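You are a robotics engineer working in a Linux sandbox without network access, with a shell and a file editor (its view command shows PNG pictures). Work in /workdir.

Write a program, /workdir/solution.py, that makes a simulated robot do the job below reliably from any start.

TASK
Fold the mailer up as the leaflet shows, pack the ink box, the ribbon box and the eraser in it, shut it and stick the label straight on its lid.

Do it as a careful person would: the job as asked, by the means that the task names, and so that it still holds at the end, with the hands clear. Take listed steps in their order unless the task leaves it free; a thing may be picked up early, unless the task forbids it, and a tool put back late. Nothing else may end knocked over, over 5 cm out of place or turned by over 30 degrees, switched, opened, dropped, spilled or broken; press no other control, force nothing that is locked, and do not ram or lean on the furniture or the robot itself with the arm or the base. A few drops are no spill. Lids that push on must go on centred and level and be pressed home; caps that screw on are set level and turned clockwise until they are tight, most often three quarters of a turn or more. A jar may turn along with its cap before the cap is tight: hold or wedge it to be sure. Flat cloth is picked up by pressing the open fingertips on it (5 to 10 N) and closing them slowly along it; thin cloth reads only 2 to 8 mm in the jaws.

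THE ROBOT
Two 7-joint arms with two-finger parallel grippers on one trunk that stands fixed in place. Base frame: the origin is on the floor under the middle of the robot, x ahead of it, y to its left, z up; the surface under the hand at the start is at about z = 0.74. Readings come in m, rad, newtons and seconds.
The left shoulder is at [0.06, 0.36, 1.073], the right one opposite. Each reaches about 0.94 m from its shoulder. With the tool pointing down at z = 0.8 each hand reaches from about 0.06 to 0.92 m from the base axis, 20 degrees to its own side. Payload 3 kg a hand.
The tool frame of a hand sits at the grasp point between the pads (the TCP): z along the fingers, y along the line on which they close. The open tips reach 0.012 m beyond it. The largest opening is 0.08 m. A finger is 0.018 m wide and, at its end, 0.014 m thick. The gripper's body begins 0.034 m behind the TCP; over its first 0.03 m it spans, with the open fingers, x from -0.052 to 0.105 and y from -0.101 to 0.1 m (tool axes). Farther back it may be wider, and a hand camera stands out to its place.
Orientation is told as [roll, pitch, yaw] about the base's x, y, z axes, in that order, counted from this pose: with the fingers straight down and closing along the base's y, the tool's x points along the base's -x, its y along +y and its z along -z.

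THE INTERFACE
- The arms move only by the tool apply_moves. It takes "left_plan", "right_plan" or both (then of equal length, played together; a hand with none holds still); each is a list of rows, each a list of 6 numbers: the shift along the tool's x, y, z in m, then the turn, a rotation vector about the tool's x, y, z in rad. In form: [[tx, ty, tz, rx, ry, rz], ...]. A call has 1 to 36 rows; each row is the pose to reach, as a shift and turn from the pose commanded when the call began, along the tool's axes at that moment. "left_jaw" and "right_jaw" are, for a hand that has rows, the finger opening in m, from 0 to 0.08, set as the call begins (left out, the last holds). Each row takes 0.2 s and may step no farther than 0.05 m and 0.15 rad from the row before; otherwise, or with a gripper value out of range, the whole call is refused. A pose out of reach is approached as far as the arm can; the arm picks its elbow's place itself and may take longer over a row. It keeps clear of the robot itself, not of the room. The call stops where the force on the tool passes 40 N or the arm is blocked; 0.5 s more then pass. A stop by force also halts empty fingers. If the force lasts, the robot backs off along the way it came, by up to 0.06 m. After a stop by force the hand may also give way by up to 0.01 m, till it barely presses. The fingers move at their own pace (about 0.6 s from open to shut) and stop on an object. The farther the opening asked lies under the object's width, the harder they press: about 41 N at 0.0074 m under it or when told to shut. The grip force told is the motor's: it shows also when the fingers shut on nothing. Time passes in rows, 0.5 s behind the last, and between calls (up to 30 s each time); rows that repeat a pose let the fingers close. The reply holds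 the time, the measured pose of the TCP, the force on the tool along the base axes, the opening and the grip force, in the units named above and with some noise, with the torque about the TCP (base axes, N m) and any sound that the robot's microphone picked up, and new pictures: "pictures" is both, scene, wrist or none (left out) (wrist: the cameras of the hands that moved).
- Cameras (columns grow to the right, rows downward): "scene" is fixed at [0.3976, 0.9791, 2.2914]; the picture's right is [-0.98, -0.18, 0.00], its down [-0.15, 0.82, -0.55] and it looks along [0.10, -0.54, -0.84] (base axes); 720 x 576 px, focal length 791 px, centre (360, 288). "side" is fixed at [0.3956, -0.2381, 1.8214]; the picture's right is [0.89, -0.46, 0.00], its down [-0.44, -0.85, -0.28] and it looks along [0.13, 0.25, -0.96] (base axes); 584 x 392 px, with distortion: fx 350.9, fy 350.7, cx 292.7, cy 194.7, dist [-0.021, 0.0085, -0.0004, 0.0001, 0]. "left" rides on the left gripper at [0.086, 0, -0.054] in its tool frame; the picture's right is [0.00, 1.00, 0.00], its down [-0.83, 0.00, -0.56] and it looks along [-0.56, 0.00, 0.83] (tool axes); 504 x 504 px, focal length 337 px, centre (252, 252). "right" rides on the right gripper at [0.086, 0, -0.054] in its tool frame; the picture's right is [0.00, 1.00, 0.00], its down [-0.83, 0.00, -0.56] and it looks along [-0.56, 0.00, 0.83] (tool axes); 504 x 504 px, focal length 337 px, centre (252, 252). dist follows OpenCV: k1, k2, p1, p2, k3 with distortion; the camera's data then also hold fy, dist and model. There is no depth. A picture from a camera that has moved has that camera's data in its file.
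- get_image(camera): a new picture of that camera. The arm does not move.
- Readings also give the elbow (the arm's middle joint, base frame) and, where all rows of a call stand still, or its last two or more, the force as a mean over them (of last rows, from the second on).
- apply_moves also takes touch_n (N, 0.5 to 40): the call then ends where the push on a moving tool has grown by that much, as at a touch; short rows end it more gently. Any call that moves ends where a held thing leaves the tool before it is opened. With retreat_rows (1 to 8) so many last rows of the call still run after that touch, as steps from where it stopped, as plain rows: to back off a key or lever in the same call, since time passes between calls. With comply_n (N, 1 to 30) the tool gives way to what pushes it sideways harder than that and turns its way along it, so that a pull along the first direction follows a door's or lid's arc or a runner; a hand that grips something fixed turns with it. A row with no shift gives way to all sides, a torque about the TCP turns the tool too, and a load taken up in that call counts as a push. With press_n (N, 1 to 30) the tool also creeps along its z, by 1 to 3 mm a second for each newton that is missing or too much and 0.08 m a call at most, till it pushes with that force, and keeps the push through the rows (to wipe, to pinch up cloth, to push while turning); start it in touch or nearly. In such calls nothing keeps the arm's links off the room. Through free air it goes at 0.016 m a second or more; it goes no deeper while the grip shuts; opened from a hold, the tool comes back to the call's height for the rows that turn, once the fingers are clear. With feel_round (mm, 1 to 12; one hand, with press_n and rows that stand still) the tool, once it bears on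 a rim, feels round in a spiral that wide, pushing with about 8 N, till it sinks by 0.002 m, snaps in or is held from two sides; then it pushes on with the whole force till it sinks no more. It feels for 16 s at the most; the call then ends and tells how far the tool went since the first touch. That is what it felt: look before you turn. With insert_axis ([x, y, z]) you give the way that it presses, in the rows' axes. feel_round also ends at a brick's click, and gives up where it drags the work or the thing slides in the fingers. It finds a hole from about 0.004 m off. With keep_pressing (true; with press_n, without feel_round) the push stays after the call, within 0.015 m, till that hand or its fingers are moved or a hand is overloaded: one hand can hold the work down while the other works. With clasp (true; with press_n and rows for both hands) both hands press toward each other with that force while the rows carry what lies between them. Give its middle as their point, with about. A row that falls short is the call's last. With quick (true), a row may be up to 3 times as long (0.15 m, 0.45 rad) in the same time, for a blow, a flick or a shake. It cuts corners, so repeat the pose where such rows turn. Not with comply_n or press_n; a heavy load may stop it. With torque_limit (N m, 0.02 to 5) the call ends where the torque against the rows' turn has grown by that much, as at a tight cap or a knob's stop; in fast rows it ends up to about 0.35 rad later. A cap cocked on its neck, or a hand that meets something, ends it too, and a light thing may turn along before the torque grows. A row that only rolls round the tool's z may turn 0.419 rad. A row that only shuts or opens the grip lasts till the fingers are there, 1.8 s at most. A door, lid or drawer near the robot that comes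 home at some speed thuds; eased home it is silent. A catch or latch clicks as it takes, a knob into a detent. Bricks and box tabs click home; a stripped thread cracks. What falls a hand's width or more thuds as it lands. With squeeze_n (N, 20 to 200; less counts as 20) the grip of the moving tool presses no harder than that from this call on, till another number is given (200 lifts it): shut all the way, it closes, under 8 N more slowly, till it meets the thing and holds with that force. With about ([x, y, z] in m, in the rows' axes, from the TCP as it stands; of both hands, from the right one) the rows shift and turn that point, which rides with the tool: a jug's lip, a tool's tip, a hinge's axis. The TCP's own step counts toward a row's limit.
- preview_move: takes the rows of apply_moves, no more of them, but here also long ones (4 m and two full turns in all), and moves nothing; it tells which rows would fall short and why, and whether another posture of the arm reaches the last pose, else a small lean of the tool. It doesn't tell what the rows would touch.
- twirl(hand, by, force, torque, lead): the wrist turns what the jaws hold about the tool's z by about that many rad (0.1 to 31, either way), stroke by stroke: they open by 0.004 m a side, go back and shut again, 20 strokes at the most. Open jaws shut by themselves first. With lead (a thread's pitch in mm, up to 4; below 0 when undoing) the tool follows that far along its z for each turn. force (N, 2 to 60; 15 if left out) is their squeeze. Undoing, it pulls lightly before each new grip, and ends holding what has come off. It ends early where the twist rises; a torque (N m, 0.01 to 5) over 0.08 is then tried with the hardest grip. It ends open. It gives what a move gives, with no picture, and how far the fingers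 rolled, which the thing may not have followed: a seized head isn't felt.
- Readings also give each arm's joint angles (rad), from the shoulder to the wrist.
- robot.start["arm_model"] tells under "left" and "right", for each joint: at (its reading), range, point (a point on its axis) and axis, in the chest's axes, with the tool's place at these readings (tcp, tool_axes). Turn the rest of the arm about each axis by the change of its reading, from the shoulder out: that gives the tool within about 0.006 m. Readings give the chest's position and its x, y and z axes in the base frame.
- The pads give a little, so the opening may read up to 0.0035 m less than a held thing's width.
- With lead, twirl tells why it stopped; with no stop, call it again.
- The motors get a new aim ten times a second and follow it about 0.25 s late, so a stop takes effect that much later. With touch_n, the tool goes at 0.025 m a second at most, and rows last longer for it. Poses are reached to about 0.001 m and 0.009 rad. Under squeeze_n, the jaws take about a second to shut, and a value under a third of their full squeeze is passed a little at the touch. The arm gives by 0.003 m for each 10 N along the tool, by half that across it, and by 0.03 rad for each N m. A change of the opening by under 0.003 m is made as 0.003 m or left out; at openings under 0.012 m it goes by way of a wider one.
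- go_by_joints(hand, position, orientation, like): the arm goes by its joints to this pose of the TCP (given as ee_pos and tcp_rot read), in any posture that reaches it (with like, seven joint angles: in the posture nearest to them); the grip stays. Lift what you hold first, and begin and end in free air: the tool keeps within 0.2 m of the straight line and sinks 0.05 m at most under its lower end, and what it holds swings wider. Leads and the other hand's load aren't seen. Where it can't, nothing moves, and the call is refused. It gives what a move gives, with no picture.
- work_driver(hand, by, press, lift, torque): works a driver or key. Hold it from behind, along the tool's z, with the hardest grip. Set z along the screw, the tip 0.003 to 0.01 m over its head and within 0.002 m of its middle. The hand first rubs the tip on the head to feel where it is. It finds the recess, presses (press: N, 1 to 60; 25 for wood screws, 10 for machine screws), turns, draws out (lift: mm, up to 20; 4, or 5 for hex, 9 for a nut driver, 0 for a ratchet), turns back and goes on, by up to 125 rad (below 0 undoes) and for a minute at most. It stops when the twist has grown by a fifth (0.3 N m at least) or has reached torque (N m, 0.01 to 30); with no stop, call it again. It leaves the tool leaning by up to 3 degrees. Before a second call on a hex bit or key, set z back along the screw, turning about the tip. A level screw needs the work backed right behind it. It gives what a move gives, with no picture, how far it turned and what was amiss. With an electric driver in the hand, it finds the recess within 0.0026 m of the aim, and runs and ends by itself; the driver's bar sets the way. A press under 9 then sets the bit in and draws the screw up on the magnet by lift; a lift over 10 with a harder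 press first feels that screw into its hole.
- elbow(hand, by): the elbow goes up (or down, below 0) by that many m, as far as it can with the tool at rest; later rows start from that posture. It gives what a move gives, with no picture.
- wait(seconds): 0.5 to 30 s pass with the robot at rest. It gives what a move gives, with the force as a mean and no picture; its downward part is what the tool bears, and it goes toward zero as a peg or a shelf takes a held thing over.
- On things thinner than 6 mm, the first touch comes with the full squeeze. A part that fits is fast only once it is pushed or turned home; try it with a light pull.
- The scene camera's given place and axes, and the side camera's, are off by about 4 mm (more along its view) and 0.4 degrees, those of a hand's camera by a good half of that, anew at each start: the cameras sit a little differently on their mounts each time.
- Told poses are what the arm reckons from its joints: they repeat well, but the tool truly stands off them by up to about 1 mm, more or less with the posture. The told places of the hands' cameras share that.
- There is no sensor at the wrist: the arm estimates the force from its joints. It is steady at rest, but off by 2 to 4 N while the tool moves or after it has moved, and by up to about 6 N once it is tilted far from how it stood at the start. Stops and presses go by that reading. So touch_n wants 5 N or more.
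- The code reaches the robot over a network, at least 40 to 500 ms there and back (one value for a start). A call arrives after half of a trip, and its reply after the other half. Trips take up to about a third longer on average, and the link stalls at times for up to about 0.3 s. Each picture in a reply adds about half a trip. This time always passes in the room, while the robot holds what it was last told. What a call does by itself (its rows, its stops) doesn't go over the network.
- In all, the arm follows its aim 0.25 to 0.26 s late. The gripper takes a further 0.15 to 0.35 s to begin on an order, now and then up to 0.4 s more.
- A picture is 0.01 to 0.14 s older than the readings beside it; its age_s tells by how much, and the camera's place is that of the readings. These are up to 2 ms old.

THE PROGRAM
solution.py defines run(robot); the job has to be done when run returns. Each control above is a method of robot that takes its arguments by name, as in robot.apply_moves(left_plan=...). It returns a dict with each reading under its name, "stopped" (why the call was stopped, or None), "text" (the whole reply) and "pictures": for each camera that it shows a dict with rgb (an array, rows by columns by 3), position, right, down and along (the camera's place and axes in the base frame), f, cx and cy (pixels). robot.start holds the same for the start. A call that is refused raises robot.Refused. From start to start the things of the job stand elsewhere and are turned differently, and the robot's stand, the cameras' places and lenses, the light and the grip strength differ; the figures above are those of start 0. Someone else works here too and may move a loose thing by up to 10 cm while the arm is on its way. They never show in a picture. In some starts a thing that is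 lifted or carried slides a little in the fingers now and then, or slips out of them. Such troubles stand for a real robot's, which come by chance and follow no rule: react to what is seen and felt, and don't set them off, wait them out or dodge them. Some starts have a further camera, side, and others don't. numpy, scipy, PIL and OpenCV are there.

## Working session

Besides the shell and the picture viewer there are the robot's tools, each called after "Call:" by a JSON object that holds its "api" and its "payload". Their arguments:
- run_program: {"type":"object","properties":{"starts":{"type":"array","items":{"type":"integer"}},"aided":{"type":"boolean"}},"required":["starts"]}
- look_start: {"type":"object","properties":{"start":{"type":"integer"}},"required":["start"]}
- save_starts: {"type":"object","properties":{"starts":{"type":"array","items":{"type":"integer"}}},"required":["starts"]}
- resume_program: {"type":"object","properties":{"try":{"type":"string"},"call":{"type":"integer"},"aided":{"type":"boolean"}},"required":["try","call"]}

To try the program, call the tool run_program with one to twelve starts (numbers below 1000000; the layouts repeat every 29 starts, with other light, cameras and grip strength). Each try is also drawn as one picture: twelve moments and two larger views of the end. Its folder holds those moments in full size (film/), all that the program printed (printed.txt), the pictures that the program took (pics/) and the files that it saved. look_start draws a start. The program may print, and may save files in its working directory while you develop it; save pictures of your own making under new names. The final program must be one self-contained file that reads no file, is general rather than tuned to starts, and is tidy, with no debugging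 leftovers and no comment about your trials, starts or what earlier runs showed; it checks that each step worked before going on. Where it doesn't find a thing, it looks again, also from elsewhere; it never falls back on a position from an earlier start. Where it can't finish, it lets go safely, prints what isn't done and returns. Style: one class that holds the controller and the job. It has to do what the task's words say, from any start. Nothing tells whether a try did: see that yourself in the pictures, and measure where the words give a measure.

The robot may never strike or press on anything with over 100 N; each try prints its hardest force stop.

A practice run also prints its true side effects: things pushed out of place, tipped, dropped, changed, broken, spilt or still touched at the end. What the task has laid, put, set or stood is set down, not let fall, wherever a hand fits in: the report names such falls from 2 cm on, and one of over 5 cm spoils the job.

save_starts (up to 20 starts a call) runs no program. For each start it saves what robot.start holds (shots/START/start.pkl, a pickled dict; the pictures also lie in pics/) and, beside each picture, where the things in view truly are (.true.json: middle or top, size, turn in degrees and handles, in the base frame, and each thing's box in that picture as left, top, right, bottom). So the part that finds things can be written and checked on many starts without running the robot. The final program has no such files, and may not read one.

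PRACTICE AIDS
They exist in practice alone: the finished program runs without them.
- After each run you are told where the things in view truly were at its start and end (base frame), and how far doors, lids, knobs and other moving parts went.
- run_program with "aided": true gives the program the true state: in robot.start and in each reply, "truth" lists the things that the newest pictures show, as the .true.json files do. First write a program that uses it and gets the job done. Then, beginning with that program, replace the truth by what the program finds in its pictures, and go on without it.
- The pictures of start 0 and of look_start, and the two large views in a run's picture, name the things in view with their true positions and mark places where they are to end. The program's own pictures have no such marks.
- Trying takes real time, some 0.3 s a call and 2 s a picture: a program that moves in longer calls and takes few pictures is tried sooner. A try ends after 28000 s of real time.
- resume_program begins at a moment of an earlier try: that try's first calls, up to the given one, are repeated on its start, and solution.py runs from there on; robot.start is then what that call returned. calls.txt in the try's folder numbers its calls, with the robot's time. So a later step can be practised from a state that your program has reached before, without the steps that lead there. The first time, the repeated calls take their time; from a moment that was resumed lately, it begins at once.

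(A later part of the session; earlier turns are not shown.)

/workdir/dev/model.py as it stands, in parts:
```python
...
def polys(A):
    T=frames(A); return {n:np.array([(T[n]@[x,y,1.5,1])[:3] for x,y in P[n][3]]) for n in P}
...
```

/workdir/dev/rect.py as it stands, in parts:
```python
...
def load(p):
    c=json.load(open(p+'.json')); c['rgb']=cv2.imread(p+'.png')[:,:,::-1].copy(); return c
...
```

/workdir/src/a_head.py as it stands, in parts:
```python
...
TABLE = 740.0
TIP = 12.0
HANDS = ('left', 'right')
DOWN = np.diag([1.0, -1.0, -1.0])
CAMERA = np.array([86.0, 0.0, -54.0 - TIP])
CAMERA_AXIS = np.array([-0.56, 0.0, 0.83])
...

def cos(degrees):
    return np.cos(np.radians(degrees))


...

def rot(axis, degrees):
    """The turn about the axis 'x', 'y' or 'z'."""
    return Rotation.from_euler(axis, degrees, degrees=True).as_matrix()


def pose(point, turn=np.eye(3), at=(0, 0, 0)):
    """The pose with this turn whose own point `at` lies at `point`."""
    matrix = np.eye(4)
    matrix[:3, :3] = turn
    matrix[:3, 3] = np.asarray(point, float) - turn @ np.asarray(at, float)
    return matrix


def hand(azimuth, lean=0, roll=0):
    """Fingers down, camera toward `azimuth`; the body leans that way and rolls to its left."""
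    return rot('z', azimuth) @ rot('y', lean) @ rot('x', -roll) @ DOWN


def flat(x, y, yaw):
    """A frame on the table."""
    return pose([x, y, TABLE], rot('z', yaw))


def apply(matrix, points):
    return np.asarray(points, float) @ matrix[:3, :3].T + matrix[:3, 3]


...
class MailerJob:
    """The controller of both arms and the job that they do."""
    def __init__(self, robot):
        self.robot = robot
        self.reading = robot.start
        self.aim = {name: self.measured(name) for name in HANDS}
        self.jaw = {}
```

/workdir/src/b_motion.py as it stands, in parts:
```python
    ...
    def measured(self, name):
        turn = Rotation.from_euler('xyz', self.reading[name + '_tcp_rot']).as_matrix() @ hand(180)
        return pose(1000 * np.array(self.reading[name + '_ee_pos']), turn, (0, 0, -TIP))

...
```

Call:
{"api": "run_program", "payload": {"starts": [20,10], "aided": true}}

```text
start 20: the program ran to its end; ended at 14 s after 8 calls; force stops 0; side effects: none; picture: runs/078_start20/film.png
truly, at the start (base frame, m): mailer middle [0.679, 0.073, 0.741], turned 75.0 degrees; ink box middle [0.432, 0.384, 0.749], turned -138.0 degrees; mailer inside top [0.676, 0.074, 0.743], turned 75.0 degrees; ribbon box middle [0.682, 0.363, 0.748], turned 106.0 degrees; eraser middle [0.42, -0.148, 0.748], turned -71.0 degrees; label middle [0.51, -0.316, 0.799], turned -57.0 degrees; label feeder middle [0.541, -0.296, 0.775], turned -57.0 degrees; mailer left inner wall middle [0.63, -0.105, 0.741], turned to -0.0 degrees (shut 90.0, open 0.0); mailer left wall top middle [0.638, -0.075, 0.741], turned to -0.0 degrees (shut 90.0, open 0.0); mailer left back ear middle [0.574, -0.014, 0.741], turned to 0.0 degrees (shut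 90.0, open 0.0); mailer left outer wall middle [0.647, -0.045, 0.741], turned to -0.0 degrees (shut 90.0, open 0.0); mailer left lid wing middle [0.499, 0.016, 0.741], turned to 0.0 degrees (shut 90.0, open 0.0); mailer right lid wing middle [0.554, 0.214, 0.741], turned to 0.0 degrees (shut 90.0, open 0.0); mailer left front ear middle [0.725, -0.056, 0.741], turned to -0.0 degrees (shut 90.0, open 0.0); mailer right back ear middle [0.634, 0.202, 0.741], turned to 0.0 degrees (shut 90.0, open 0.0); mailer tuck flap middle [0.455, 0.135, 0.741], turned to -0.0 degrees (shut 90.0, open 0.0)
truly, at the end (base frame, m): mailer middle [0.679, 0.073, 0.741], turned 75.0 degrees; ink box middle [0.432, 0.384, 0.749], turned -138.0 degrees; mailer inside top [0.676, 0.074, 0.743], turned 75.0 degrees; ribbon box middle [0.682, 0.363, 0.748], turned 106.0 degrees; eraser middle [0.42, -0.148, 0.748], turned -71.0 degrees; label middle [0.51, -0.316, 0.799], turned -57.0 degrees; mailer right lid wing middle [0.554, 0.214, 0.741], turned to 0.0 degrees (shut 90.0, open 0.0); mailer left wall top middle [0.638, -0.075, 0.741], turned to -0.0 degrees (shut 90.0, open 0.0); mailer left inner wall middle [0.63, -0.105, 0.741], turned to -0.0 degrees (shut 90.0, open 0.0); mailer left back ear middle [0.574, -0.014, 0.741], turned to 0.0 degrees (shut 90.0, open 0.0); mailer right back ear middle [0.634, 0.202, 0.741], turned to 0.0 degrees (shut 90.0, open 0.0); mailer left outer wall middle [0.647, -0.045, 0.741], turned to -0.0 degrees (shut 90.0, open 0.0); mailer left lid wing middle [0.499, 0.016, 0.741], turned to 0.0 degrees (shut 90.0, open 0.0); mailer right wall top middle [0.72, 0.221, 0.741], turned to -0.0 degrees (shut 90.0, open 0.0); mailer right outer wall middle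 [0.712, 0.191, 0.741], turned to -0.0 degrees (shut 90.0, open 0.0); mailer left front ear middle [0.725, -0.056, 0.741], turned to -0.0 degrees (shut 90.0, open 0.0)
truly, parts that move: mailer left inner wall turns from 90 (shut) to 0 (open) degrees: -0 at the start, -0 to -0 on the way, -0 at the end; mailer left wall top turns from 90 (shut) to 0 (open) degrees: -0 at the start, -0 to -0 on the way, -0 at the end; mailer left back ear turns from 90 (shut) to 0 (open) degrees: 0 at the start, 0 to 0 on the way, 0 at the end; mailer left outer wall turns from 90 (shut) to 0 (open) degrees: -0 at the start, -0 to -0 on the way, -0 at the end; mailer left lid wing turns from 90 (shut) to 0 (open) degrees: 0 at the start, 0 to 0 on the way, 0 at the end; mailer right lid wing turns from 90 (shut) to 0 (open) degrees: 0 at the start, 0 to 0 on the way, 0 at the end; mailer left front ear turns from 90 (shut) to 0 (open) degrees: -0 at the start, -0 to -0 on the way, -0 at the end; mailer right back ear turns from 90 (shut) to 0 (open) degrees: 0 at the start, 0 to 0 on the way, 0 at the end
s 2.7 [ 0.2 -0.4  0.1  2.1  0.1  1.7  0.3] [ 0.3 -0.4  0.   2.1  0.1  1.7  0.3]
s 5.6 [0.1 0.4 0.1 1.3 0.1 2.  0.2] [ 0.2  0.4 -0.   1.3  0.1  2.   0.2]
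c 9.9 [ 0.   0.1  0.2  2.1 -0.   0.9 -1.1] [ 0.3  0.3  0.2  1.8 -0.1  1.  -0.8]
c 13.8 [ 0.1  0.2  0.1  2.1 -0.   1.   0.1] [0.4 0.4 0.1 1.8 0.  1.1 0.3]

start 10: the program ran to its end; ended at 15 s after 8 calls; force stops 0; side effects: none; picture: runs/078_start10/film.png
truly, at the start (base frame, m): mailer middle [0.545, 0.076, 0.741], turned 171.0 degrees; ink box middle [0.402, 0.272, 0.749], turned -20.0 degrees; mailer inside top [0.544, 0.072, 0.743], turned 171.0 degrees; ribbon box middle [0.539, 0.277, 0.748], turned -94.0 degrees; eraser middle [0.421, -0.369, 0.748], turned 63.0 degrees; label middle [0.693, -0.199, 0.799], turned -120.0 degrees; mailer tuck flap middle [0.507, -0.154, 0.741], turned to -0.0 degrees (shut 90.0, open 0.0); mailer right front ear middle [0.447, 0.172, 0.741], turned to -0.0 degrees (shut 90.0, open 0.0); mailer front wall middle [0.558, 0.155, 0.741], turned to 0.0 degrees (shut 90.0, open 0.0); mailer lid middle [0.519, -0.081, 0.741], turned to -0.0 degrees (shut 90.0, open 0.0); mailer left lid wing middle [0.62, -0.098, 0.741], turned to 0.0 degrees (shut 90.0, open 0.0); mailer right lid wing middle [0.418, -0.064, 0.741], turned to 0.0 degrees (shut 90.0, open 0.0); label feeder middle [0.726, -0.218, 0.775], turned -120.0 degrees; mailer right outer wall middle [0.424, 0.096, 0.741], turned to -0.0 degrees (shut 90.0, open 0.0); mailer left front ear middle [0.668, 0.135, 0.741], turned to -0.0 degrees (shut 90.0, open 0.0); mailer right wall top middle [0.393, 0.101, 0.741], turned to -0.0 degrees (shut 90.0, open 0.0)
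truly, at the end (base frame, m): mailer middle [0.545, 0.076, 0.741], turned 171.0 degrees; ink box middle [0.402, 0.272, 0.749], turned -20.0 degrees; mailer inside top [0.544, 0.072, 0.743], turned 171.0 degrees; ribbon box middle [0.539, 0.277, 0.748], turned -94.0 degrees; eraser middle [0.421, -0.369, 0.748], turned 63.0 degrees; label middle [0.693, -0.199, 0.799], turned -120.0 degrees; mailer tuck flap middle [0.507, -0.154, 0.741], turned to -0.0 degrees (shut 90.0, open 0.0); mailer right front ear middle [0.447, 0.172, 0.741], turned to -0.0 degrees (shut 90.0, open 0.0); mailer lid middle [0.519, -0.081, 0.741], turned to -0.0 degrees (shut 90.0, open 0.0); mailer front wall middle [0.558, 0.155, 0.741], turned to 0.0 degrees (shut 90.0, open 0.0); mailer right lid wing middle [0.418, -0.064, 0.741], turned to 0.0 degrees (shut 90.0, open 0.0); mailer right outer wall middle [0.424, 0.096, 0.741], turned to -0.0 degrees (shut 90.0, open 0.0); mailer back wall middle [0.532, -0.003, 0.741], turned to -0.0 degrees (shut 90.0, open 0.0); mailer left lid wing middle [0.62, -0.098, 0.741], turned to 0.0 degrees (shut 90.0, open 0.0); mailer right wall top middle [0.393, 0.101, 0.741], turned to -0.0 degrees (shut 90.0, open 0.0); mailer right inner wall middle [0.362, 0.106, 0.741], turned to -0.0 degrees (shut 90.0, open 0.0)
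truly, parts that move: mailer tuck flap turns from 90 (shut) to 0 (open) degrees: -0 at the start, -0 to -0 on the way, -0 at the end; mailer right front ear turns from 90 (shut) to 0 (open) degrees: -0 at the start, -0 to -0 on the way, -0 at the end; mailer front wall turns from 90 (shut) to 0 (open) degrees: 0 at the start, 0 to 0 on the way, 0 at the end; mailer lid turns from 90 (shut) to 0 (open) degrees: -0 at the start, -0 to -0 on the way, -0 at the end; mailer left lid wing turns from 90 (shut) to 0 (open) degrees: 0 at the start, 0 to 0 on the way, 0 at the end; mailer right lid wing turns from 90 (shut) to 0 (open) degrees: 0 at the start, 0 to 0 on the way, 0 at the end; mailer right outer wall turns from 90 (shut) to 0 (open) degrees: -0 at the start, -0 to -0 on the way, -0 at the end; mailer left front ear turns from 90 (shut) to 0 (open) degrees: -0 at the start, -0 to -0 on the way, -0 at the end
s 2.8 [ 0.2 -0.4  0.1  2.1  0.1  1.7  0.3] [ 0.2 -0.4  0.1  2.1  0.1  1.7  0.3]
s 6.1 [0.1 0.4 0.1 1.3 0.1 2.  0.2] [0.2 0.4 0.1 1.3 0.1 2.  0.2]
c 10.8 [ 0.2 -0.1  0.2  2.4  0.   0.9 -1. ] [ 0.2 -0.   0.2  2.3 -0.   0.9 -0.9]
c 15.1 [0.1 0.  0.2 2.4 0.  0.9 0.2] [0.3 0.1 0.2 2.3 0.  0.9 0.3]
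```

```bash
cd /workdir; ls -d runs/078*; python3 - <<'E'
import pickle,cv2,numpy as np,glob
rows=[]
for f in sorted(glob.glob('runs/078*/survey.pkl')):
    data,T=pickle.load(open(f,'rb'))
    for n in('left','right'): rows.append(np.hstack([cv2.resize(d[1][n]['rgb'],(378,378),interpolation=cv2.INTER_AREA) for d in data]))
cv2.imwrite('tmp/a.png',np.vstack(rows)[:,:,::-1])
E
```

```text
runs/078_start10
runs/078_start20
```

View /workdir/tmp/a.png

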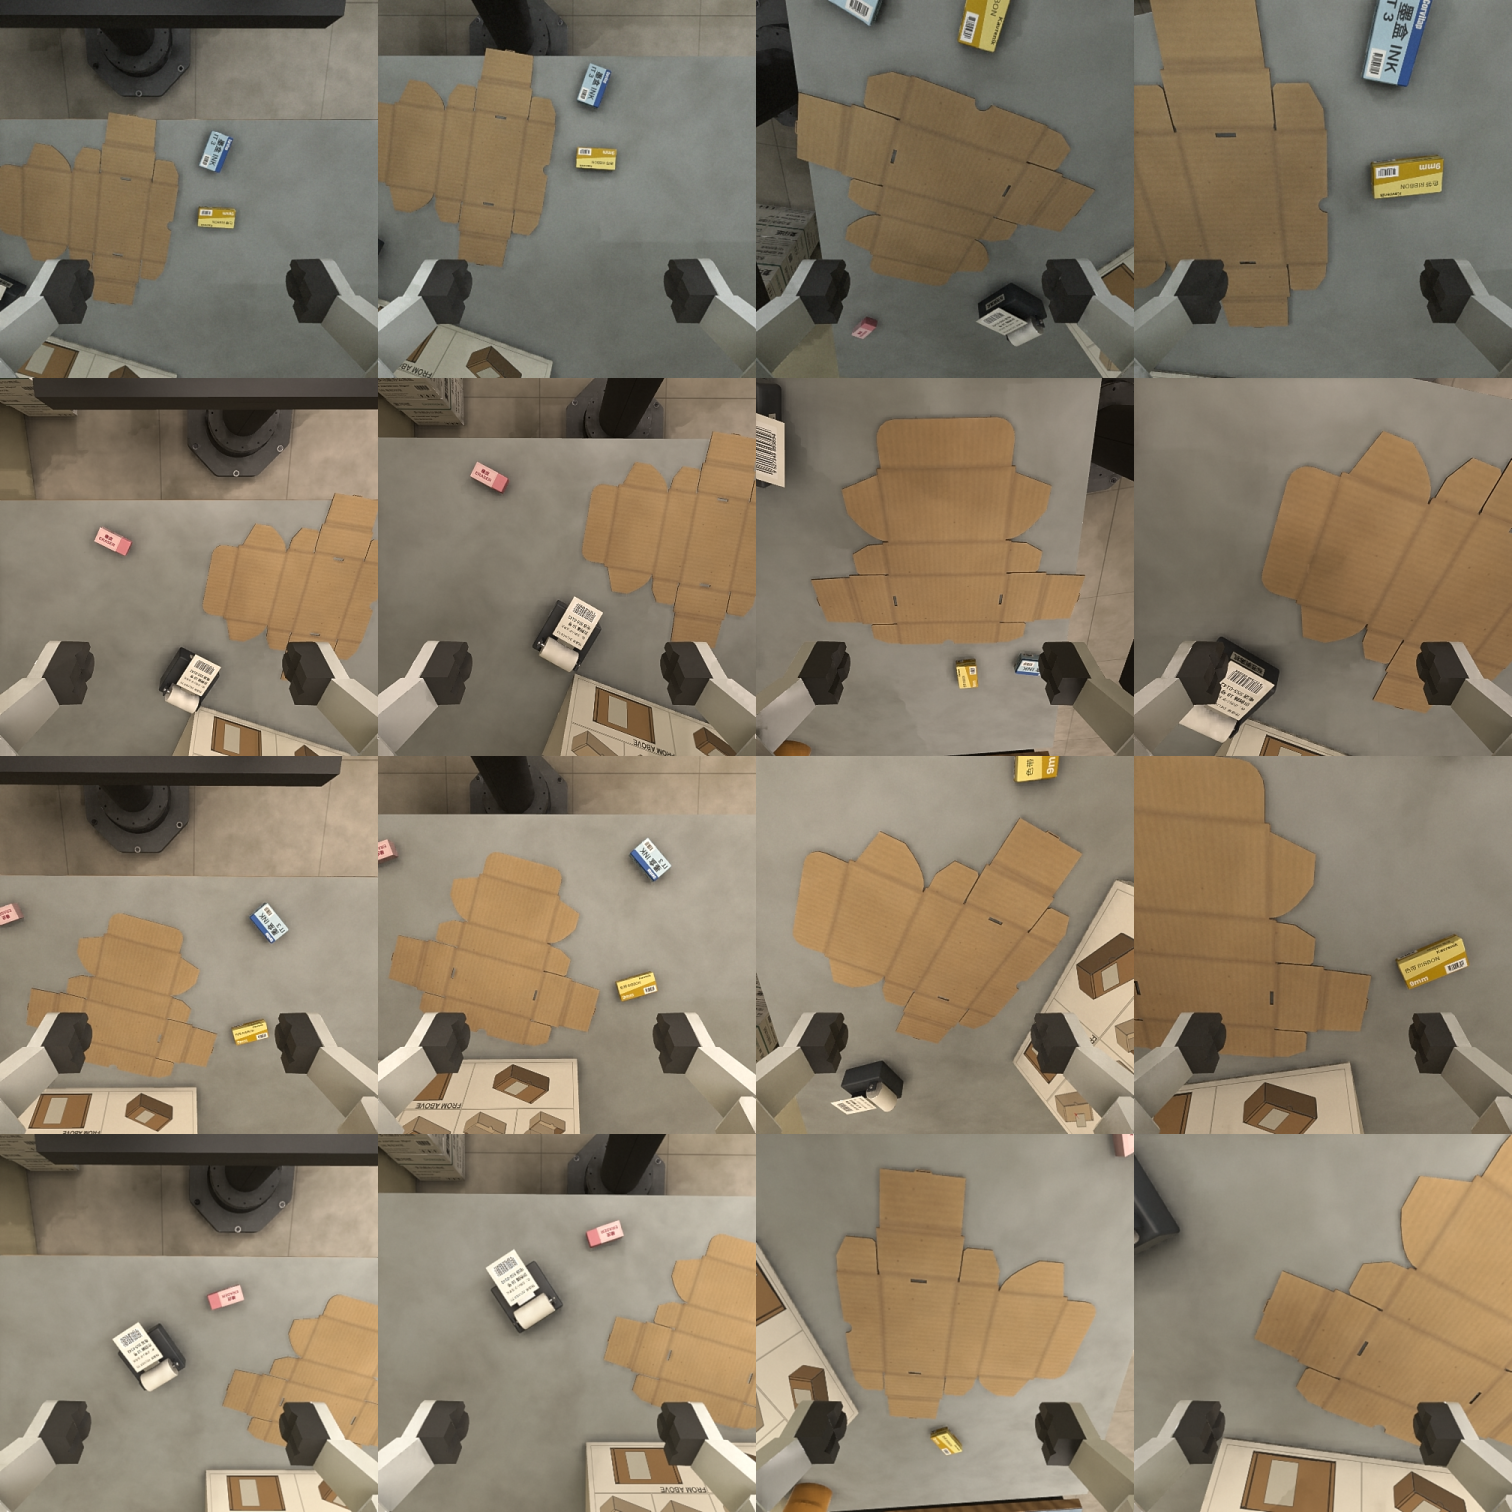

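```bash
cd /workdir; python3 - <<'E'
import pickle,cv2,numpy as np,glob,sys
sys.path.insert(0,'dev')
exec(open('src/a_head.py').read())
data,T=pickle.load(open('runs/078_start20/survey.pkl','rb'))
import model
m=T['mailer']
# rectify close views into mailer frame, 2.5 px/mm
out=[]
for run,i,n in(('078_start20',2,'right'),('078_start10',2,'right')):
    data,T=pickle.load(open(f'runs/{run}/survey.pkl','rb')); m=T['mailer']
    c=data[i][1][n]; M=flat(m['centre'][0]*1e3,m['centre'][1]*1e3,m['yaw'])
    X,Y=np.meshgrid(np.arange(-230,230,.55),np.arange(275,-125,-.55)); P=apply(M,np.stack([X,Y,0*X+3],-1))
    d=P-1e3*np.array(c['position']); z=d@c['along']; u=c['cx']+c['f']*(d@c['right'])/z; v=c['cy']+c['f']*(d@c['down'])/z
    im=cv2.remap(c['rgb'],u.astype('f4'),v.astype('f4'),cv2.INTER_CUBIC)
    for p in model.polys({}).values(): cv2.polylines(im,[np.int32(np.c_[p[:,0]+230,275-p[:,1]]/.55)],True,(255,0,0))
    out.append(im)
cv2.imwrite('tmp/a.png',np.hstack(out)[:,:,::-1])
print(data[0][2].keys()); print(data[0][2]['text'][:1500])
E
```

```text
dict_keys(['stopped', 'text', 'clock', 'left_ee_pos', 'left_tcp_rot', 'left_wrist_force', 'left_mean force', 'left_moment', 'left_opening', 'left_grasp_force', 'left_joint angles', 'left_elbow', 'right_ee_pos', 'right_tcp_rot', 'right_wrist_force', 'right_mean force', 'right_moment', 'right_opening', 'right_grasp_force', 'right_joint angles', 'right_elbow', "left joints allow a turn about the tool's z of", "right joints allow a turn about the tool's z of", 'chest position', 'chest axes'])
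clock: 2.8
left_ee_pos: [0.4122, 0.2196, 1.1702]
left_tcp_rot: [-0.002, 0.349, 0.004]
left_wrist_force: [-0.3, 0.7, -1.2]
left_mean force: [-0.24, 0.8, -1.1]
left_moment: [-0.03, -0.11, -0.07]
left_opening: 0.0799
left_grasp_force: 0.0
left_joint angles: [0.162, -0.351, 0.133, 2.142, 0.143, 1.684, 0.274]
left_elbow: [0.027, 0.3539, 1.398]
right_ee_pos: [0.4122, -0.2203, 1.17]
right_tcp_rot: [0.0, 0.349, 0.0]
right_wrist_force: [-4.0, -2.6, 0.9]
right_mean force: [-3.99, -2.62, 0.88]
right_moment: [0.29, -0.4, 0.16]
right_opening: 0.0799
right_grasp_force: 0.0
right_joint angles: [0.195, -0.351, 0.103, 2.143, 0.133, 1.682, 0.279]
right_elbow: [0.0269, -0.358, 1.398]
left joints allow a turn about the tool's z of: [5.236, -1.92]
right joints allow a turn about the tool's z of: [1.92, -5.236]
chest position: [-0.0, -0.0001, 1.073]
chest axes: [[1.0, 0.0, 0.0], [0.0, 1.0, 0.0], [0.0, 0.0, 1.0]]
```

View /workdir/tmp/a.png

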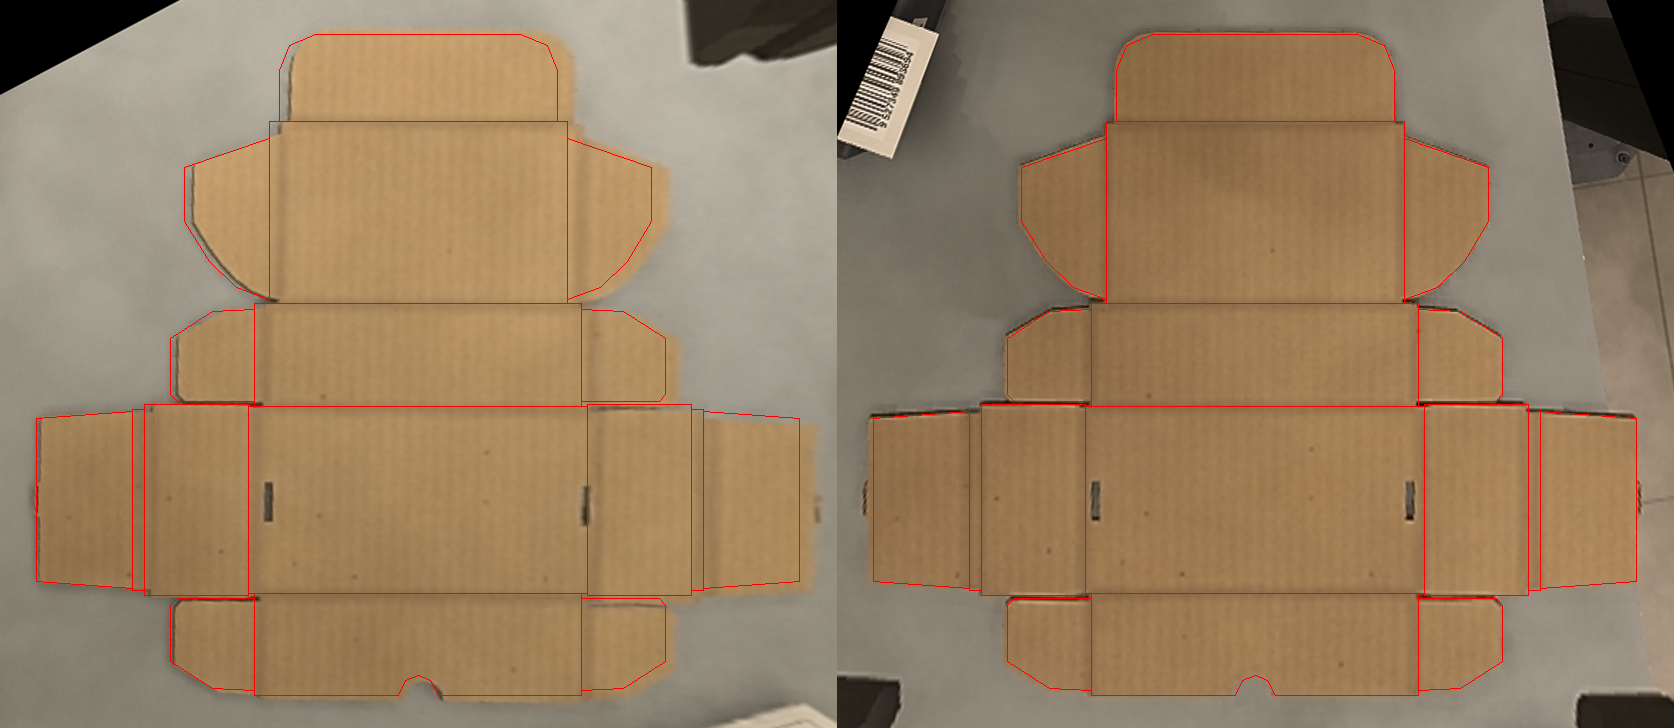

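```bash
cd /workdir; python3 - <<'E'
s=open('src/a_head.py').read()
s=s.replace('''

def cos(degrees):''','''
CARD = 3.0
# name: parent, direction away from the hinge, the hinge's place in that direction, outline when flat
MIDDLE_PANELS = {
    'base': (None, None, None, [(93.3, -51.5), (93.3, 51.5)]),
    'front': ('base', (0, -1), 51.5, [(90, -107.5), (90, -51.5)]),
    'back': ('base', (0, 1), 51.5, [(90, 51.5), (90, 108.3)]),
    'lid': ('back', (0, 1), 108.3, [(82, 108.3), (82, 208)]),
    'tuck': ('lid', (0, 1), 208, [(76.5, 208), (76.5, 238), (74, 248), (67, 255), (57, 257.5)]),
}
EAR = [(90, 54), (132.5, 54), (136, 58), (136, 89), (113, 103.5), (90, 105)]
SIDE_PANELS = {
    'front ear': ('front', 90, [(x, -y) for x, y in EAR]),
    'back ear': ('back', 90, EAR),
    'wing': ('lid', 82, [(82, 110.5), (100, 117), (115, 131), (128.5, 153), (128.5, 183), (82, 199)]),
    'outer': ('base', 93.3, [(93.3, -52.5), (150.4, -52.5), (150.4, 52.5), (93.3, 52.5)]),
    'ridge': ('outer', 150.4, [(150.4, -50), (157.1, -50), (157.1, 50), (150.4, 50)]),
    'inner': ('ridge', 157.1, [(157.1, -48.5), (210, -45), (210, 45), (157.1, 48.5)]),
}
PANELS = {name: (parent, out, hinge, np.array(half + [(-x, y) for x, y in half[::-1]]))
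          for name, (parent, out, hinge, half) in MIDDLE_PANELS.items()}
PANELS.update({f'{side} {name}': (parent if parent in MIDDLE_PANELS else f'{side} {parent}', (sign, 0), hinge,
                                  np.array(outline) * [sign, 1])
               for side, sign in SIGN.items() for name, (parent, hinge, outline) in SIDE_PANELS.items()})
HINGES = list(PANELS)[1:]


def cos(degrees):''',1)
s=s.replace("HANDS = ('left', 'right')\n","HANDS = ('left', 'right')\nSIGN = {'left': -1, 'right': 1}\n")
s=s.replace('''    return Rotation.from_euler(axis, degrees, degrees=True).as_matrix()
''','''    return spin(np.radians(degrees) * np.eye(3)['xyz'.index(axis)])
''')
s=s.replace('''def rot(axis, degrees):''','''def spin(vector):
    """The turn given by a rotation vector in rad."""
    return cv2.Rodrigues(np.asarray(vector, float))[0]


def rot(axis, degrees):''')
s=s.replace('''        self.jaw = {}
''','''        self.jaw = {}
        self.mount = {name: np.eye(4) for name in HANDS}
        self.grey = {}
        self.brown = {name: np.array([0.36, 0.075]) for name in HANDS}
        self.base = None
        self.angle = dict.fromkeys(HINGES, 0.0)
''')
open('src/a_head.py','w').write(s)
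E
cat > src/c_vision.py <<'E'
    # ---------------------------------------------------------------- seeing

    def camera(self, view):
        """The calibrated pose of the camera that took the picture."""
        return view['told'] @ self.mount[view['hand']]

    def project(self, view, points):
        local = apply(np.linalg.inv(self.camera(view)), points)
        return view['f'] * local[..., :2] / np.maximum(local[..., 2:], 1) + (view['cx'], view['cy']) - PIXEL

    @staticmethod
    def sample(image, pixels, outside=0):
        pixels = pixels.astype(np.float32)
        return cv2.remap(image, pixels[..., 0], pixels[..., 1], cv2.INTER_LINEAR, borderValue=outside)

    @staticmethod
    def paint(image, pixels, value=1):
        """Fills the convex hull of the pixels."""
        corners = np.round(16 * np.clip(pixels, -4000, 4000)).astype(np.int32)
        cv2.fillConvexPoly(image, cv2.convexHull(corners), value, shift=4)

    def hand_parts(self, name):
        """The corners of boxes that enclose the hand."""
        half = 500 * self.reading[name + '_opening']
        boxes = [[(-12, 12), (sign * (half - 2), sign * (half + depth)), span]
                 for sign in (-1, 1) for depth, span in ((18, (-20, 2)), (30, (-50, -18)))]
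        boxes += [[(-30, 30), (-105, 105), (-115, -44)], [(-55, 108), (-22, 22), (-105, -50)],
                  [(-55, 55), (-55, 55), (-280, -115)]]
        return [apply(self.measured(name), np.stack(np.meshgrid(*box), -1).reshape(-1, 3)) for box in boxes]

    def develop(self, name, picture):
        """A picture with its camera, its colours relative to the table's, and where no hand hides the view."""
        axes = np.array([picture['right'], picture['down'], picture['along']]).T
        view = {'hand': name, 'told': pose(1000 * np.array(picture['position']), Rotation.from_matrix(axes).as_matrix()),
                'f': picture['f'], 'cx': picture['cx'], 'cy': picture['cy']}
        hidden = np.zeros(picture['rgb'].shape[:2], np.uint8)
        ahead = np.linalg.inv(view['told'])
        for owner in HANDS:
            for corners in self.hand_parts(owner)[:4 if owner == name else None]:
                if apply(ahead, corners)[:, 2].min() > 5:
                    self.paint(hidden, self.project(view, corners))
        view['clear'] = 1 - cv2.dilate(hidden, np.ones((9, 9), np.uint8))
        rgb = cv2.GaussianBlur(picture['rgb'].astype(np.float32), (0, 0), 0.7) + 2
        if name not in self.grey:
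            grid = np.stack(np.meshgrid(np.arange(400, 700, 5), np.arange(-500, 550, 5), [TABLE]), -1)[:, :, 0]
            pixels = self.project(view, grid)
            colours = self.sample(rgb, pixels)[self.sample(view['clear'], pixels) > 0]
            shares = colours / colours.sum(1, keepdims=True)
            grey = np.full(3, 1 / 3)
            for width in (0.07, 0.04, 0.02, 0.02):
                grey = np.median(shares[np.linalg.norm(shares - grey, axis=1) < width], axis=0)
            self.grey[name] = 3 * grey
        rgb /= self.grey[name].astype(np.float32)
        view['light'] = rgb.mean(2)
        red, green, blue = np.moveaxis(rgb / view['light'][..., None], 2, 0)
        view['tint'] = np.dstack([(red - blue) / 2, (red + blue) / 2 - green])
        return view

    def cardness(self, view):
        """From 0 to 1: how much each pixel has the card's colour."""
        brown = self.brown[view['hand']]
        share = view['tint'] @ brown / (brown @ brown)
        aside = np.linalg.norm(view['tint'] - share[..., None] * brown, axis=2)
        return (np.clip((share - 0.3) / 0.4, 0, 1) * (aside < 0.1) * (share < 1.9)).astype(np.float32)

    @staticmethod
    def panel_frames(base, angle):
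        frames = {'base': base}
        for name in HINGES:
            parent, (x, y), hinge, _ = PANELS[name]
            point = (x * hinge, y * hinge, CARD / 2)
            frames[name] = frames[parent] @ pose(point, spin(np.radians(angle[name]) * np.array([y, -x, 0])), point)
        return frames

    def faces(self, view, frames):
        """The corners of each panel's face that is turned to the camera."""
        eye, faces = self.camera(view)[:3, 3], {}
        for name, frame in frames.items():
            outline = PANELS[name][3]
            height = CARD if (eye - frame[:3, 3]) @ frame[:3, 2] > CARD / 2 else 0
            faces[name] = apply(frame, np.c_[outline, np.full(len(outline), height)])
        return faces

    def silhouette(self, view, faces):
        mask = np.zeros_like(view['clear'])
        for corners in faces.values():
            self.paint(mask, self.project(view, corners))
        return mask

    def outline_errors(self, view, frames, window):
        """Points on the model's outline, their panels, how far the card's edge is seen outside them (px),
        and how they move in that direction (px per mm)."""
        faces = self.faces(view, frames)
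        points, normals, owners = [], [], []
        for name, corners in faces.items():
            pixels = self.project(view, corners)
            edges = np.roll(pixels, -1, 0) - pixels
            lengths = np.linalg.norm(edges, axis=1) + 1e-9
            outward = edges[:, ::-1] * [1, -1] / lengths[:, None]
            outward *= np.sign(((pixels - pixels.mean(0)) * outward).sum())
            for a, b, normal, length in zip(corners, np.roll(corners, -1, 0), outward, lengths):
                count = int(min(length / 4, np.linalg.norm(b - a) / 4))
                points.append(a + (np.arange(count)[:, None] + 0.5) / max(count, 1) * (b - a))
                normals += [normal] * count
                owners += [name] * count
        points, normals, owners = np.concatenate(points), np.array(normals), np.array(owners)
        offsets = np.arange(-window, window) + 0.5
        lines = self.project(view, points)[:, None] + offsets[:, None] * normals[:, None]
        expected = self.sample(self.silhouette(view, faces), lines)
        keep = ((expected == (offsets < 0)) | (abs(offsets) < 2)).all(1) & self.sample(view['clear'], lines).all(1)
        errors = self.sample(view['card'], lines).sum(1) - window
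        here = self.project(view, points)
        slopes = np.stack([((self.project(view, points + 0.01 * step) - here) * normals).sum(1) * 100
                           for step in np.eye(3)], 1)
        return points[keep], owners[keep], errors[keep], slopes[keep]

    def fit(self, views, loose=(), calibrate=False, windows=(16, 16, 10, 10, 6, 6, 4, 4, 4)):
        """Fits the mailer's place, the `loose` hinges and, if asked, the cameras' mounts to the card's outline.
        Returns the share of the outline that agrees."""
        loose = list(loose)
        spreads = np.array([30, 30, 0.2] + [0.3] * len(loose) + ([3] * 3 + [0.005] * 3) * 2 * calibrate)
        carried = {name: [name] for name in PANELS}
        for name in HINGES[::-1]:
            carried[PANELS[name][0]] += carried[name]
        total = np.zeros(len(spreads))
        for window in windows:
            frames = self.panel_frames(self.base, self.angle)
            blocks, errors = [], []
            for view in views:
                points, owners, error, slopes = self.outline_errors(view, frames, window)
                block = np.zeros((len(points), len(spreads)))
                block[:, :2] = slopes[:, :2]
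                block[:, 2] = np.cross(points - self.base[:3, 3], slopes)[:, 2]
                for column, name in enumerate(loose, 3):
                    _, (x, y), hinge, _ = PANELS[name]
                    arms = points - apply(frames[name], (x * hinge, y * hinge, CARD / 2))
                    block[:, column] = (np.cross(arms, slopes) @ frames[name][:3, :3] @ (y, -x, 0)
                                        * np.isin(owners, carried[name]))
                if calibrate:
                    camera, first = self.camera(view), 3 + len(loose) + 6 * HANDS.index(view['hand'])
                    block[:, first:first + 3] = -slopes @ camera[:3, :3]
                    block[:, first + 3:first + 6] = -np.cross(points - camera[:3, 3], slopes) @ camera[:3, :3]
                blocks.append(block)
                errors.append(error)
            block, errors = np.concatenate(blocks), np.concatenate(errors)
            weights = 0.2 / (1 + (errors / (0.3 * window)) ** 2) ** (2 if window < 10 else 0.5)
            change = np.linalg.solve(block.T * weights @ block + np.diag(spreads ** -2.0),
                                     block.T @ (weights * errors) - total / spreads ** 2)
            total += change
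            self.base = pose(self.base[:3, 3] + [*change[:2], 0], spin([0, 0, change[2]]) @ self.base[:3, :3])
            for name, step in zip(loose, change[3:]):
                self.angle[name] += np.degrees(step)
            for name, step in zip(HANDS, change[3 + len(loose):].reshape(-1, 6)):
                self.mount[name] = self.mount[name] @ pose(step[:3], spin(step[3:]))
        self.spread = errors
        return np.mean(abs(errors) < 2) if len(errors) > 30 else 0.0

E
sed -i 's/^TIP = 12.0/TIP = 12.0\nPIXEL = 0.5/' src/a_head.py
cat > dev/vt.py <<'E'
import pickle,cv2,numpy as np,glob,sys,time
src=''.join(open(f).read() for f in sorted(glob.glob('/workdir/src/*.py')))
exec(src)
class Fake: pass
def mk(reading):
    r=Fake(); r.start=reading; return MailerJob(r)
def yaw(M): return np.degrees(np.arctan2(M[1,0],M[0,0]))
def survey(f):
    data,T=pickle.load(open(f,'rb')); j=mk(data[0][2]); V=[]
    for tag,P,rd in data:
        j.reading=rd
        for n in HANDS: v=j.develop(n,P[n]); v['card']=j.cardness(v); v['rgb']=P[n]['rgb']; V.append(v)
    return j,V,T
def draw(j,v,k=2):
    im=cv2.resize(v['rgb'],None,fx=k,fy=k,interpolation=cv2.INTER_CUBIC); im[cv2.resize(v['clear'],None,fx=k,fy=k)==0]//=2
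    for c in j.faces(v,j.panel_frames(j.base,j.angle)).values(): cv2.polylines(im,[np.int32(((j.project(v,c)+.5)*k-.5)*16)],True,(255,0,0),1,cv2.LINE_AA,4)
    return im
E
cat > tmp/t.py <<'E'
exec(open('/workdir/dev/vt.py').read())
np.set_printoptions(precision=2,suppress=True,linewidth=150)
for f in sorted(glob.glob('runs/078*/survey.pkl')):
  for PIXEL in (0,.5):
    j,V,T=survey(f); m=T['mailer']; j.base=flat(m['centre'][0]*1e3+5,m['centre'][1]*1e3-5,m['yaw']+2)
    for v in V[2:4]:
        mk_=cv2.erode(j.silhouette(v,j.faces(v,j.panel_frames(j.base,j.angle)))*v['clear'],np.ones((15,15),'u1'))>0
        j.brown[v['hand']]=np.median(v['tint'][mk_],axis=0)
    for v in V: v['card']=j.cardness(v)
    t=time.time(); q=j.fit(V,calibrate=True); q=j.fit(V,calibrate=True,windows=(4,4,4))
    print(f,j.grey,j.brown,'\n',round(q,3),round(time.time()-t,2),j.base[:2,3],round(yaw(j.base),2),m['centre'],m['yaw'],'med',np.median(j.spread).round(2),'mad',np.median(abs(j.spread)).round(2))
    for n in HANDS: print(n,j.mount[n][:3,3],Rotation.from_matrix(j.mount[n][:3,:3]).as_rotvec(degrees=True))
    B=j.base.copy()
    for v in V: j.base=B.copy(); j.fit([v],windows=(4,4,4)); print((j.base[:2,3]-B[:2,3]),round(yaw(j.base)-yaw(B),2),end=' | ')
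    print()
cv2.imwrite('tmp/a.png',np.vstack([np.hstack([draw(j,V[i],1.5) for i in(4,5)]),np.hstack([cv2.resize(np.uint8(V[i]['card']*255),None,fx=1.5,fy=1.5)[...,None].repeat(3,2) for i in(4,5)])])[:,:,::-1])
E
python3 tmp/t.py
```

```text
runs/078_start10/survey.pkl {'left': array([1.  , 1.02, 0.98], dtype=float32), 'right': array([1.08, 1.02, 0.9 ], dtype=float32)} {'left': array([ 0.24, -0.01], dtype=float32), 'right': array([ 0.22, -0.01], dtype=float32)} 
 0.881 0.65 [544.01  74.8 ] 170.91 [0.545, 0.076, 0.741] 171.0 med 0.28 mad 0.6
left [-3.78  2.49  3.96] [ 0.11  0.43 -0.1 ]
right [ 1.24 -0.59  0.98] [ 0.17  0.22 -0.13]
[-0.96  0.58] -0.03 | [-0.55  0.4 ] 0.21 | [0.87 0.02] -0.07 | [ 1.71 -1.56] 0.02 | [-1.72  0.33] -0.03 | [-0.52 -0.21] 0.1 | [ 0.5  -0.11] -0.03 | [0.09 0.17] 0.04 | 
runs/078_start10/survey.pkl {'left': array([1.  , 1.02, 0.98], dtype=float32), 'right': array([1.08, 1.02, 0.9 ], dtype=float32)} {'left': array([ 0.24, -0.01], dtype=float32), 'right': array([ 0.22, -0.01], dtype=float32)} 
 0.888 0.66 [544.09  74.78] 170.91 [0.545, 0.076, 0.741] 171.0 med 0.29 mad 0.58
left [-3.91  2.09  4.15] [ 0.13  0.37 -0.1 ]
right [ 1.01 -0.72  1.  ] [ 0.21  0.17 -0.14]
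[-0.89  0.62] -0.02 | [-0.42  0.4 ] 0.21 | [0.92 0.05] -0.06 | [ 1.83 -1.55] 0.02 | [-1.92  0.36] -0.04 | [-0.49 -0.21] 0.09 | [ 0.32 -0.11] -0.03 | [0.05 0.14] 0.04 | 
runs/078_start20/survey.pkl {'left': array([1.08, 1.02, 0.91], dtype=float32), 'right': array([1.06, 1.02, 0.92], dtype=float32)} {'left': array([ 0.23, -0.02], dtype=float32), 'right': array([ 0.22, -0.02], dtype=float32)} 
 0.941 0.62 [677.57  72.77] 74.57 [0.679, 0.073, 0.741] 75.0 med 0.21 mad 0.44
left [-0.86  2.   -1.  ] [-0.08  0.3   0.11]
right [ 2.88 -4.    1.88] [ 0.04  0.07 -0.32]
[-1.29 -0.22] -0.13 | [-0.64 -0.21] -0.13 | [0.6  0.29] -0.15 | [ 0.75 -0.13] -0.06 | [-0.55  0.15] -0.07 | [-0.4  -0.81] 0.06 | [0.66 0.39] -0.05 | [ 0.43 -0.15] 0.05 | 
runs/078_start20/survey.pkl {'left': array([1.08, 1.02, 0.91], dtype=float32), 'right': array([1.06, 1.02, 0.92], dtype=float32)} {'left': array([ 0.23, -0.02], dtype=float32), 'right': array([ 0.22, -0.02], dtype=float32)} 
 0.939 0.78 [677.5   72.93] 74.57 [0.679, 0.073, 0.741] 75.0 med 0.21 mad 0.43
left [-1.1  1.7 -1. ] [-0.02  0.26  0.11]
right [ 3.01 -4.17  1.64] [ 0.1  -0.   -0.31]
[-1.28 -0.15] -0.11 | [-0.57 -0.21] -0.13 | [0.6  0.27] -0.14 | [ 0.85 -0.09] -0.07 | [-0.51  0.14] -0.07 | [-0.48 -1.2 ] 0.04 | [0.57 0.28] -0.04 | [ 0.36 -0.17] 0.04 | 
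```

```bash
cd /workdir; sed -i 's/np.array(\[0.36, 0.075\])/np.array([0.23, -0.015])/' src/a_head.py; cat > tmp/t.py <<'E'
exec(open('/workdir/dev/vt.py').read())
np.set_printoptions(precision=2,suppress=True,linewidth=150)
A=[]; ims=[]
for f in sorted(glob.glob('runs/078*/survey.pkl')):
    j,V,T=survey(f); m=T['mailer']; j.base=flat(m['centre'][0]*1e3,m['centre'][1]*1e3,m['yaw'])
    q=j.fit(V,calibrate=True); q=j.fit(V,calibrate=True,windows=(4,4,4))
    X,Y=np.meshgrid(np.arange(-220,220,.25),np.arange(265,-115,-.25)); P=apply(j.base,np.stack([X,Y,0*X+3],-1))
    for v in V[4:]:
        px=j.project(v,P); w=j.sample(v['clear'],px).astype('f4'); A.append((j.sample(v['card'],px)*w,w))
im=sum(a for a,w in A)/np.maximum(sum(w for a,w in A),1e-3)
w=sum(w for a,w in A); im=(im*w+(im*w)[:,::-1])/(w+w[:,::-1]+1e-6)
im=np.uint8(im*255)[...,None].repeat(3,2)
cs,_=cv2.findContours(np.uint8(im[...,0]>127),cv2.RETR_EXTERNAL,cv2.CHAIN_APPROX_NONE); c=max(cs,key=len)
ap=cv2.approxPolyDP(c,2.5,True)[:,0]; ap=np.c_[ap[:,0]*.25-220,265-ap[:,1]*.25]; print(ap[ap[:,0]>=0].tolist())
for n,p in PANELS.items(): cv2.polylines(im,[np.int32(np.c_[p[3][:,0]+220,265-p[3][:,1]]*4)],True,(255,0,0))
cv2.imwrite('tmp/a.png',im[:,800:,::-1])
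E
python3 tmp/t.py
```

```text
[[4.5, -97.75], [7.75, -100.5], [10.5, -105.75], [16.25, -107.25], [82.5, -107.25], [87.25, -106.75], [92.75, -104.75], [109.75, -103.75], [115.5, -101.25], [135.0, -89.25], [136.0, -84.75], [136.0, -59.5], [134.5, -55.25], [135.25, -53.0], [146.5, -52.25], [152.0, -48.25], [206.0, -45.5], [208.5, -44.75], [210.0, -41.5], [209.75, -13.0], [212.25, -7.0], [212.5, 4.25], [209.75, 14.0], [210.0, 40.75], [208.75, 45.25], [203.5, 46.75], [152.75, 48.75], [146.5, 53.0], [135.25, 53.75], [134.0, 55.0], [135.75, 59.25], [136.0, 87.25], [135.0, 90.25], [111.75, 104.0], [93.75, 105.75], [90.5, 106.75], [88.5, 109.0], [89.5, 111.25], [98.5, 115.75], [108.0, 123.5], [120.25, 138.25], [127.5, 149.75], [128.75, 154.5], [128.5, 181.5], [127.0, 183.5], [86.25, 198.25], [82.75, 200.5], [81.75, 205.25], [78.0, 207.75], [76.75, 210.25], [77.0, 233.5], [75.0, 243.25], [70.5, 250.0], [61.75, 255.5], [51.25, 257.0]]
```

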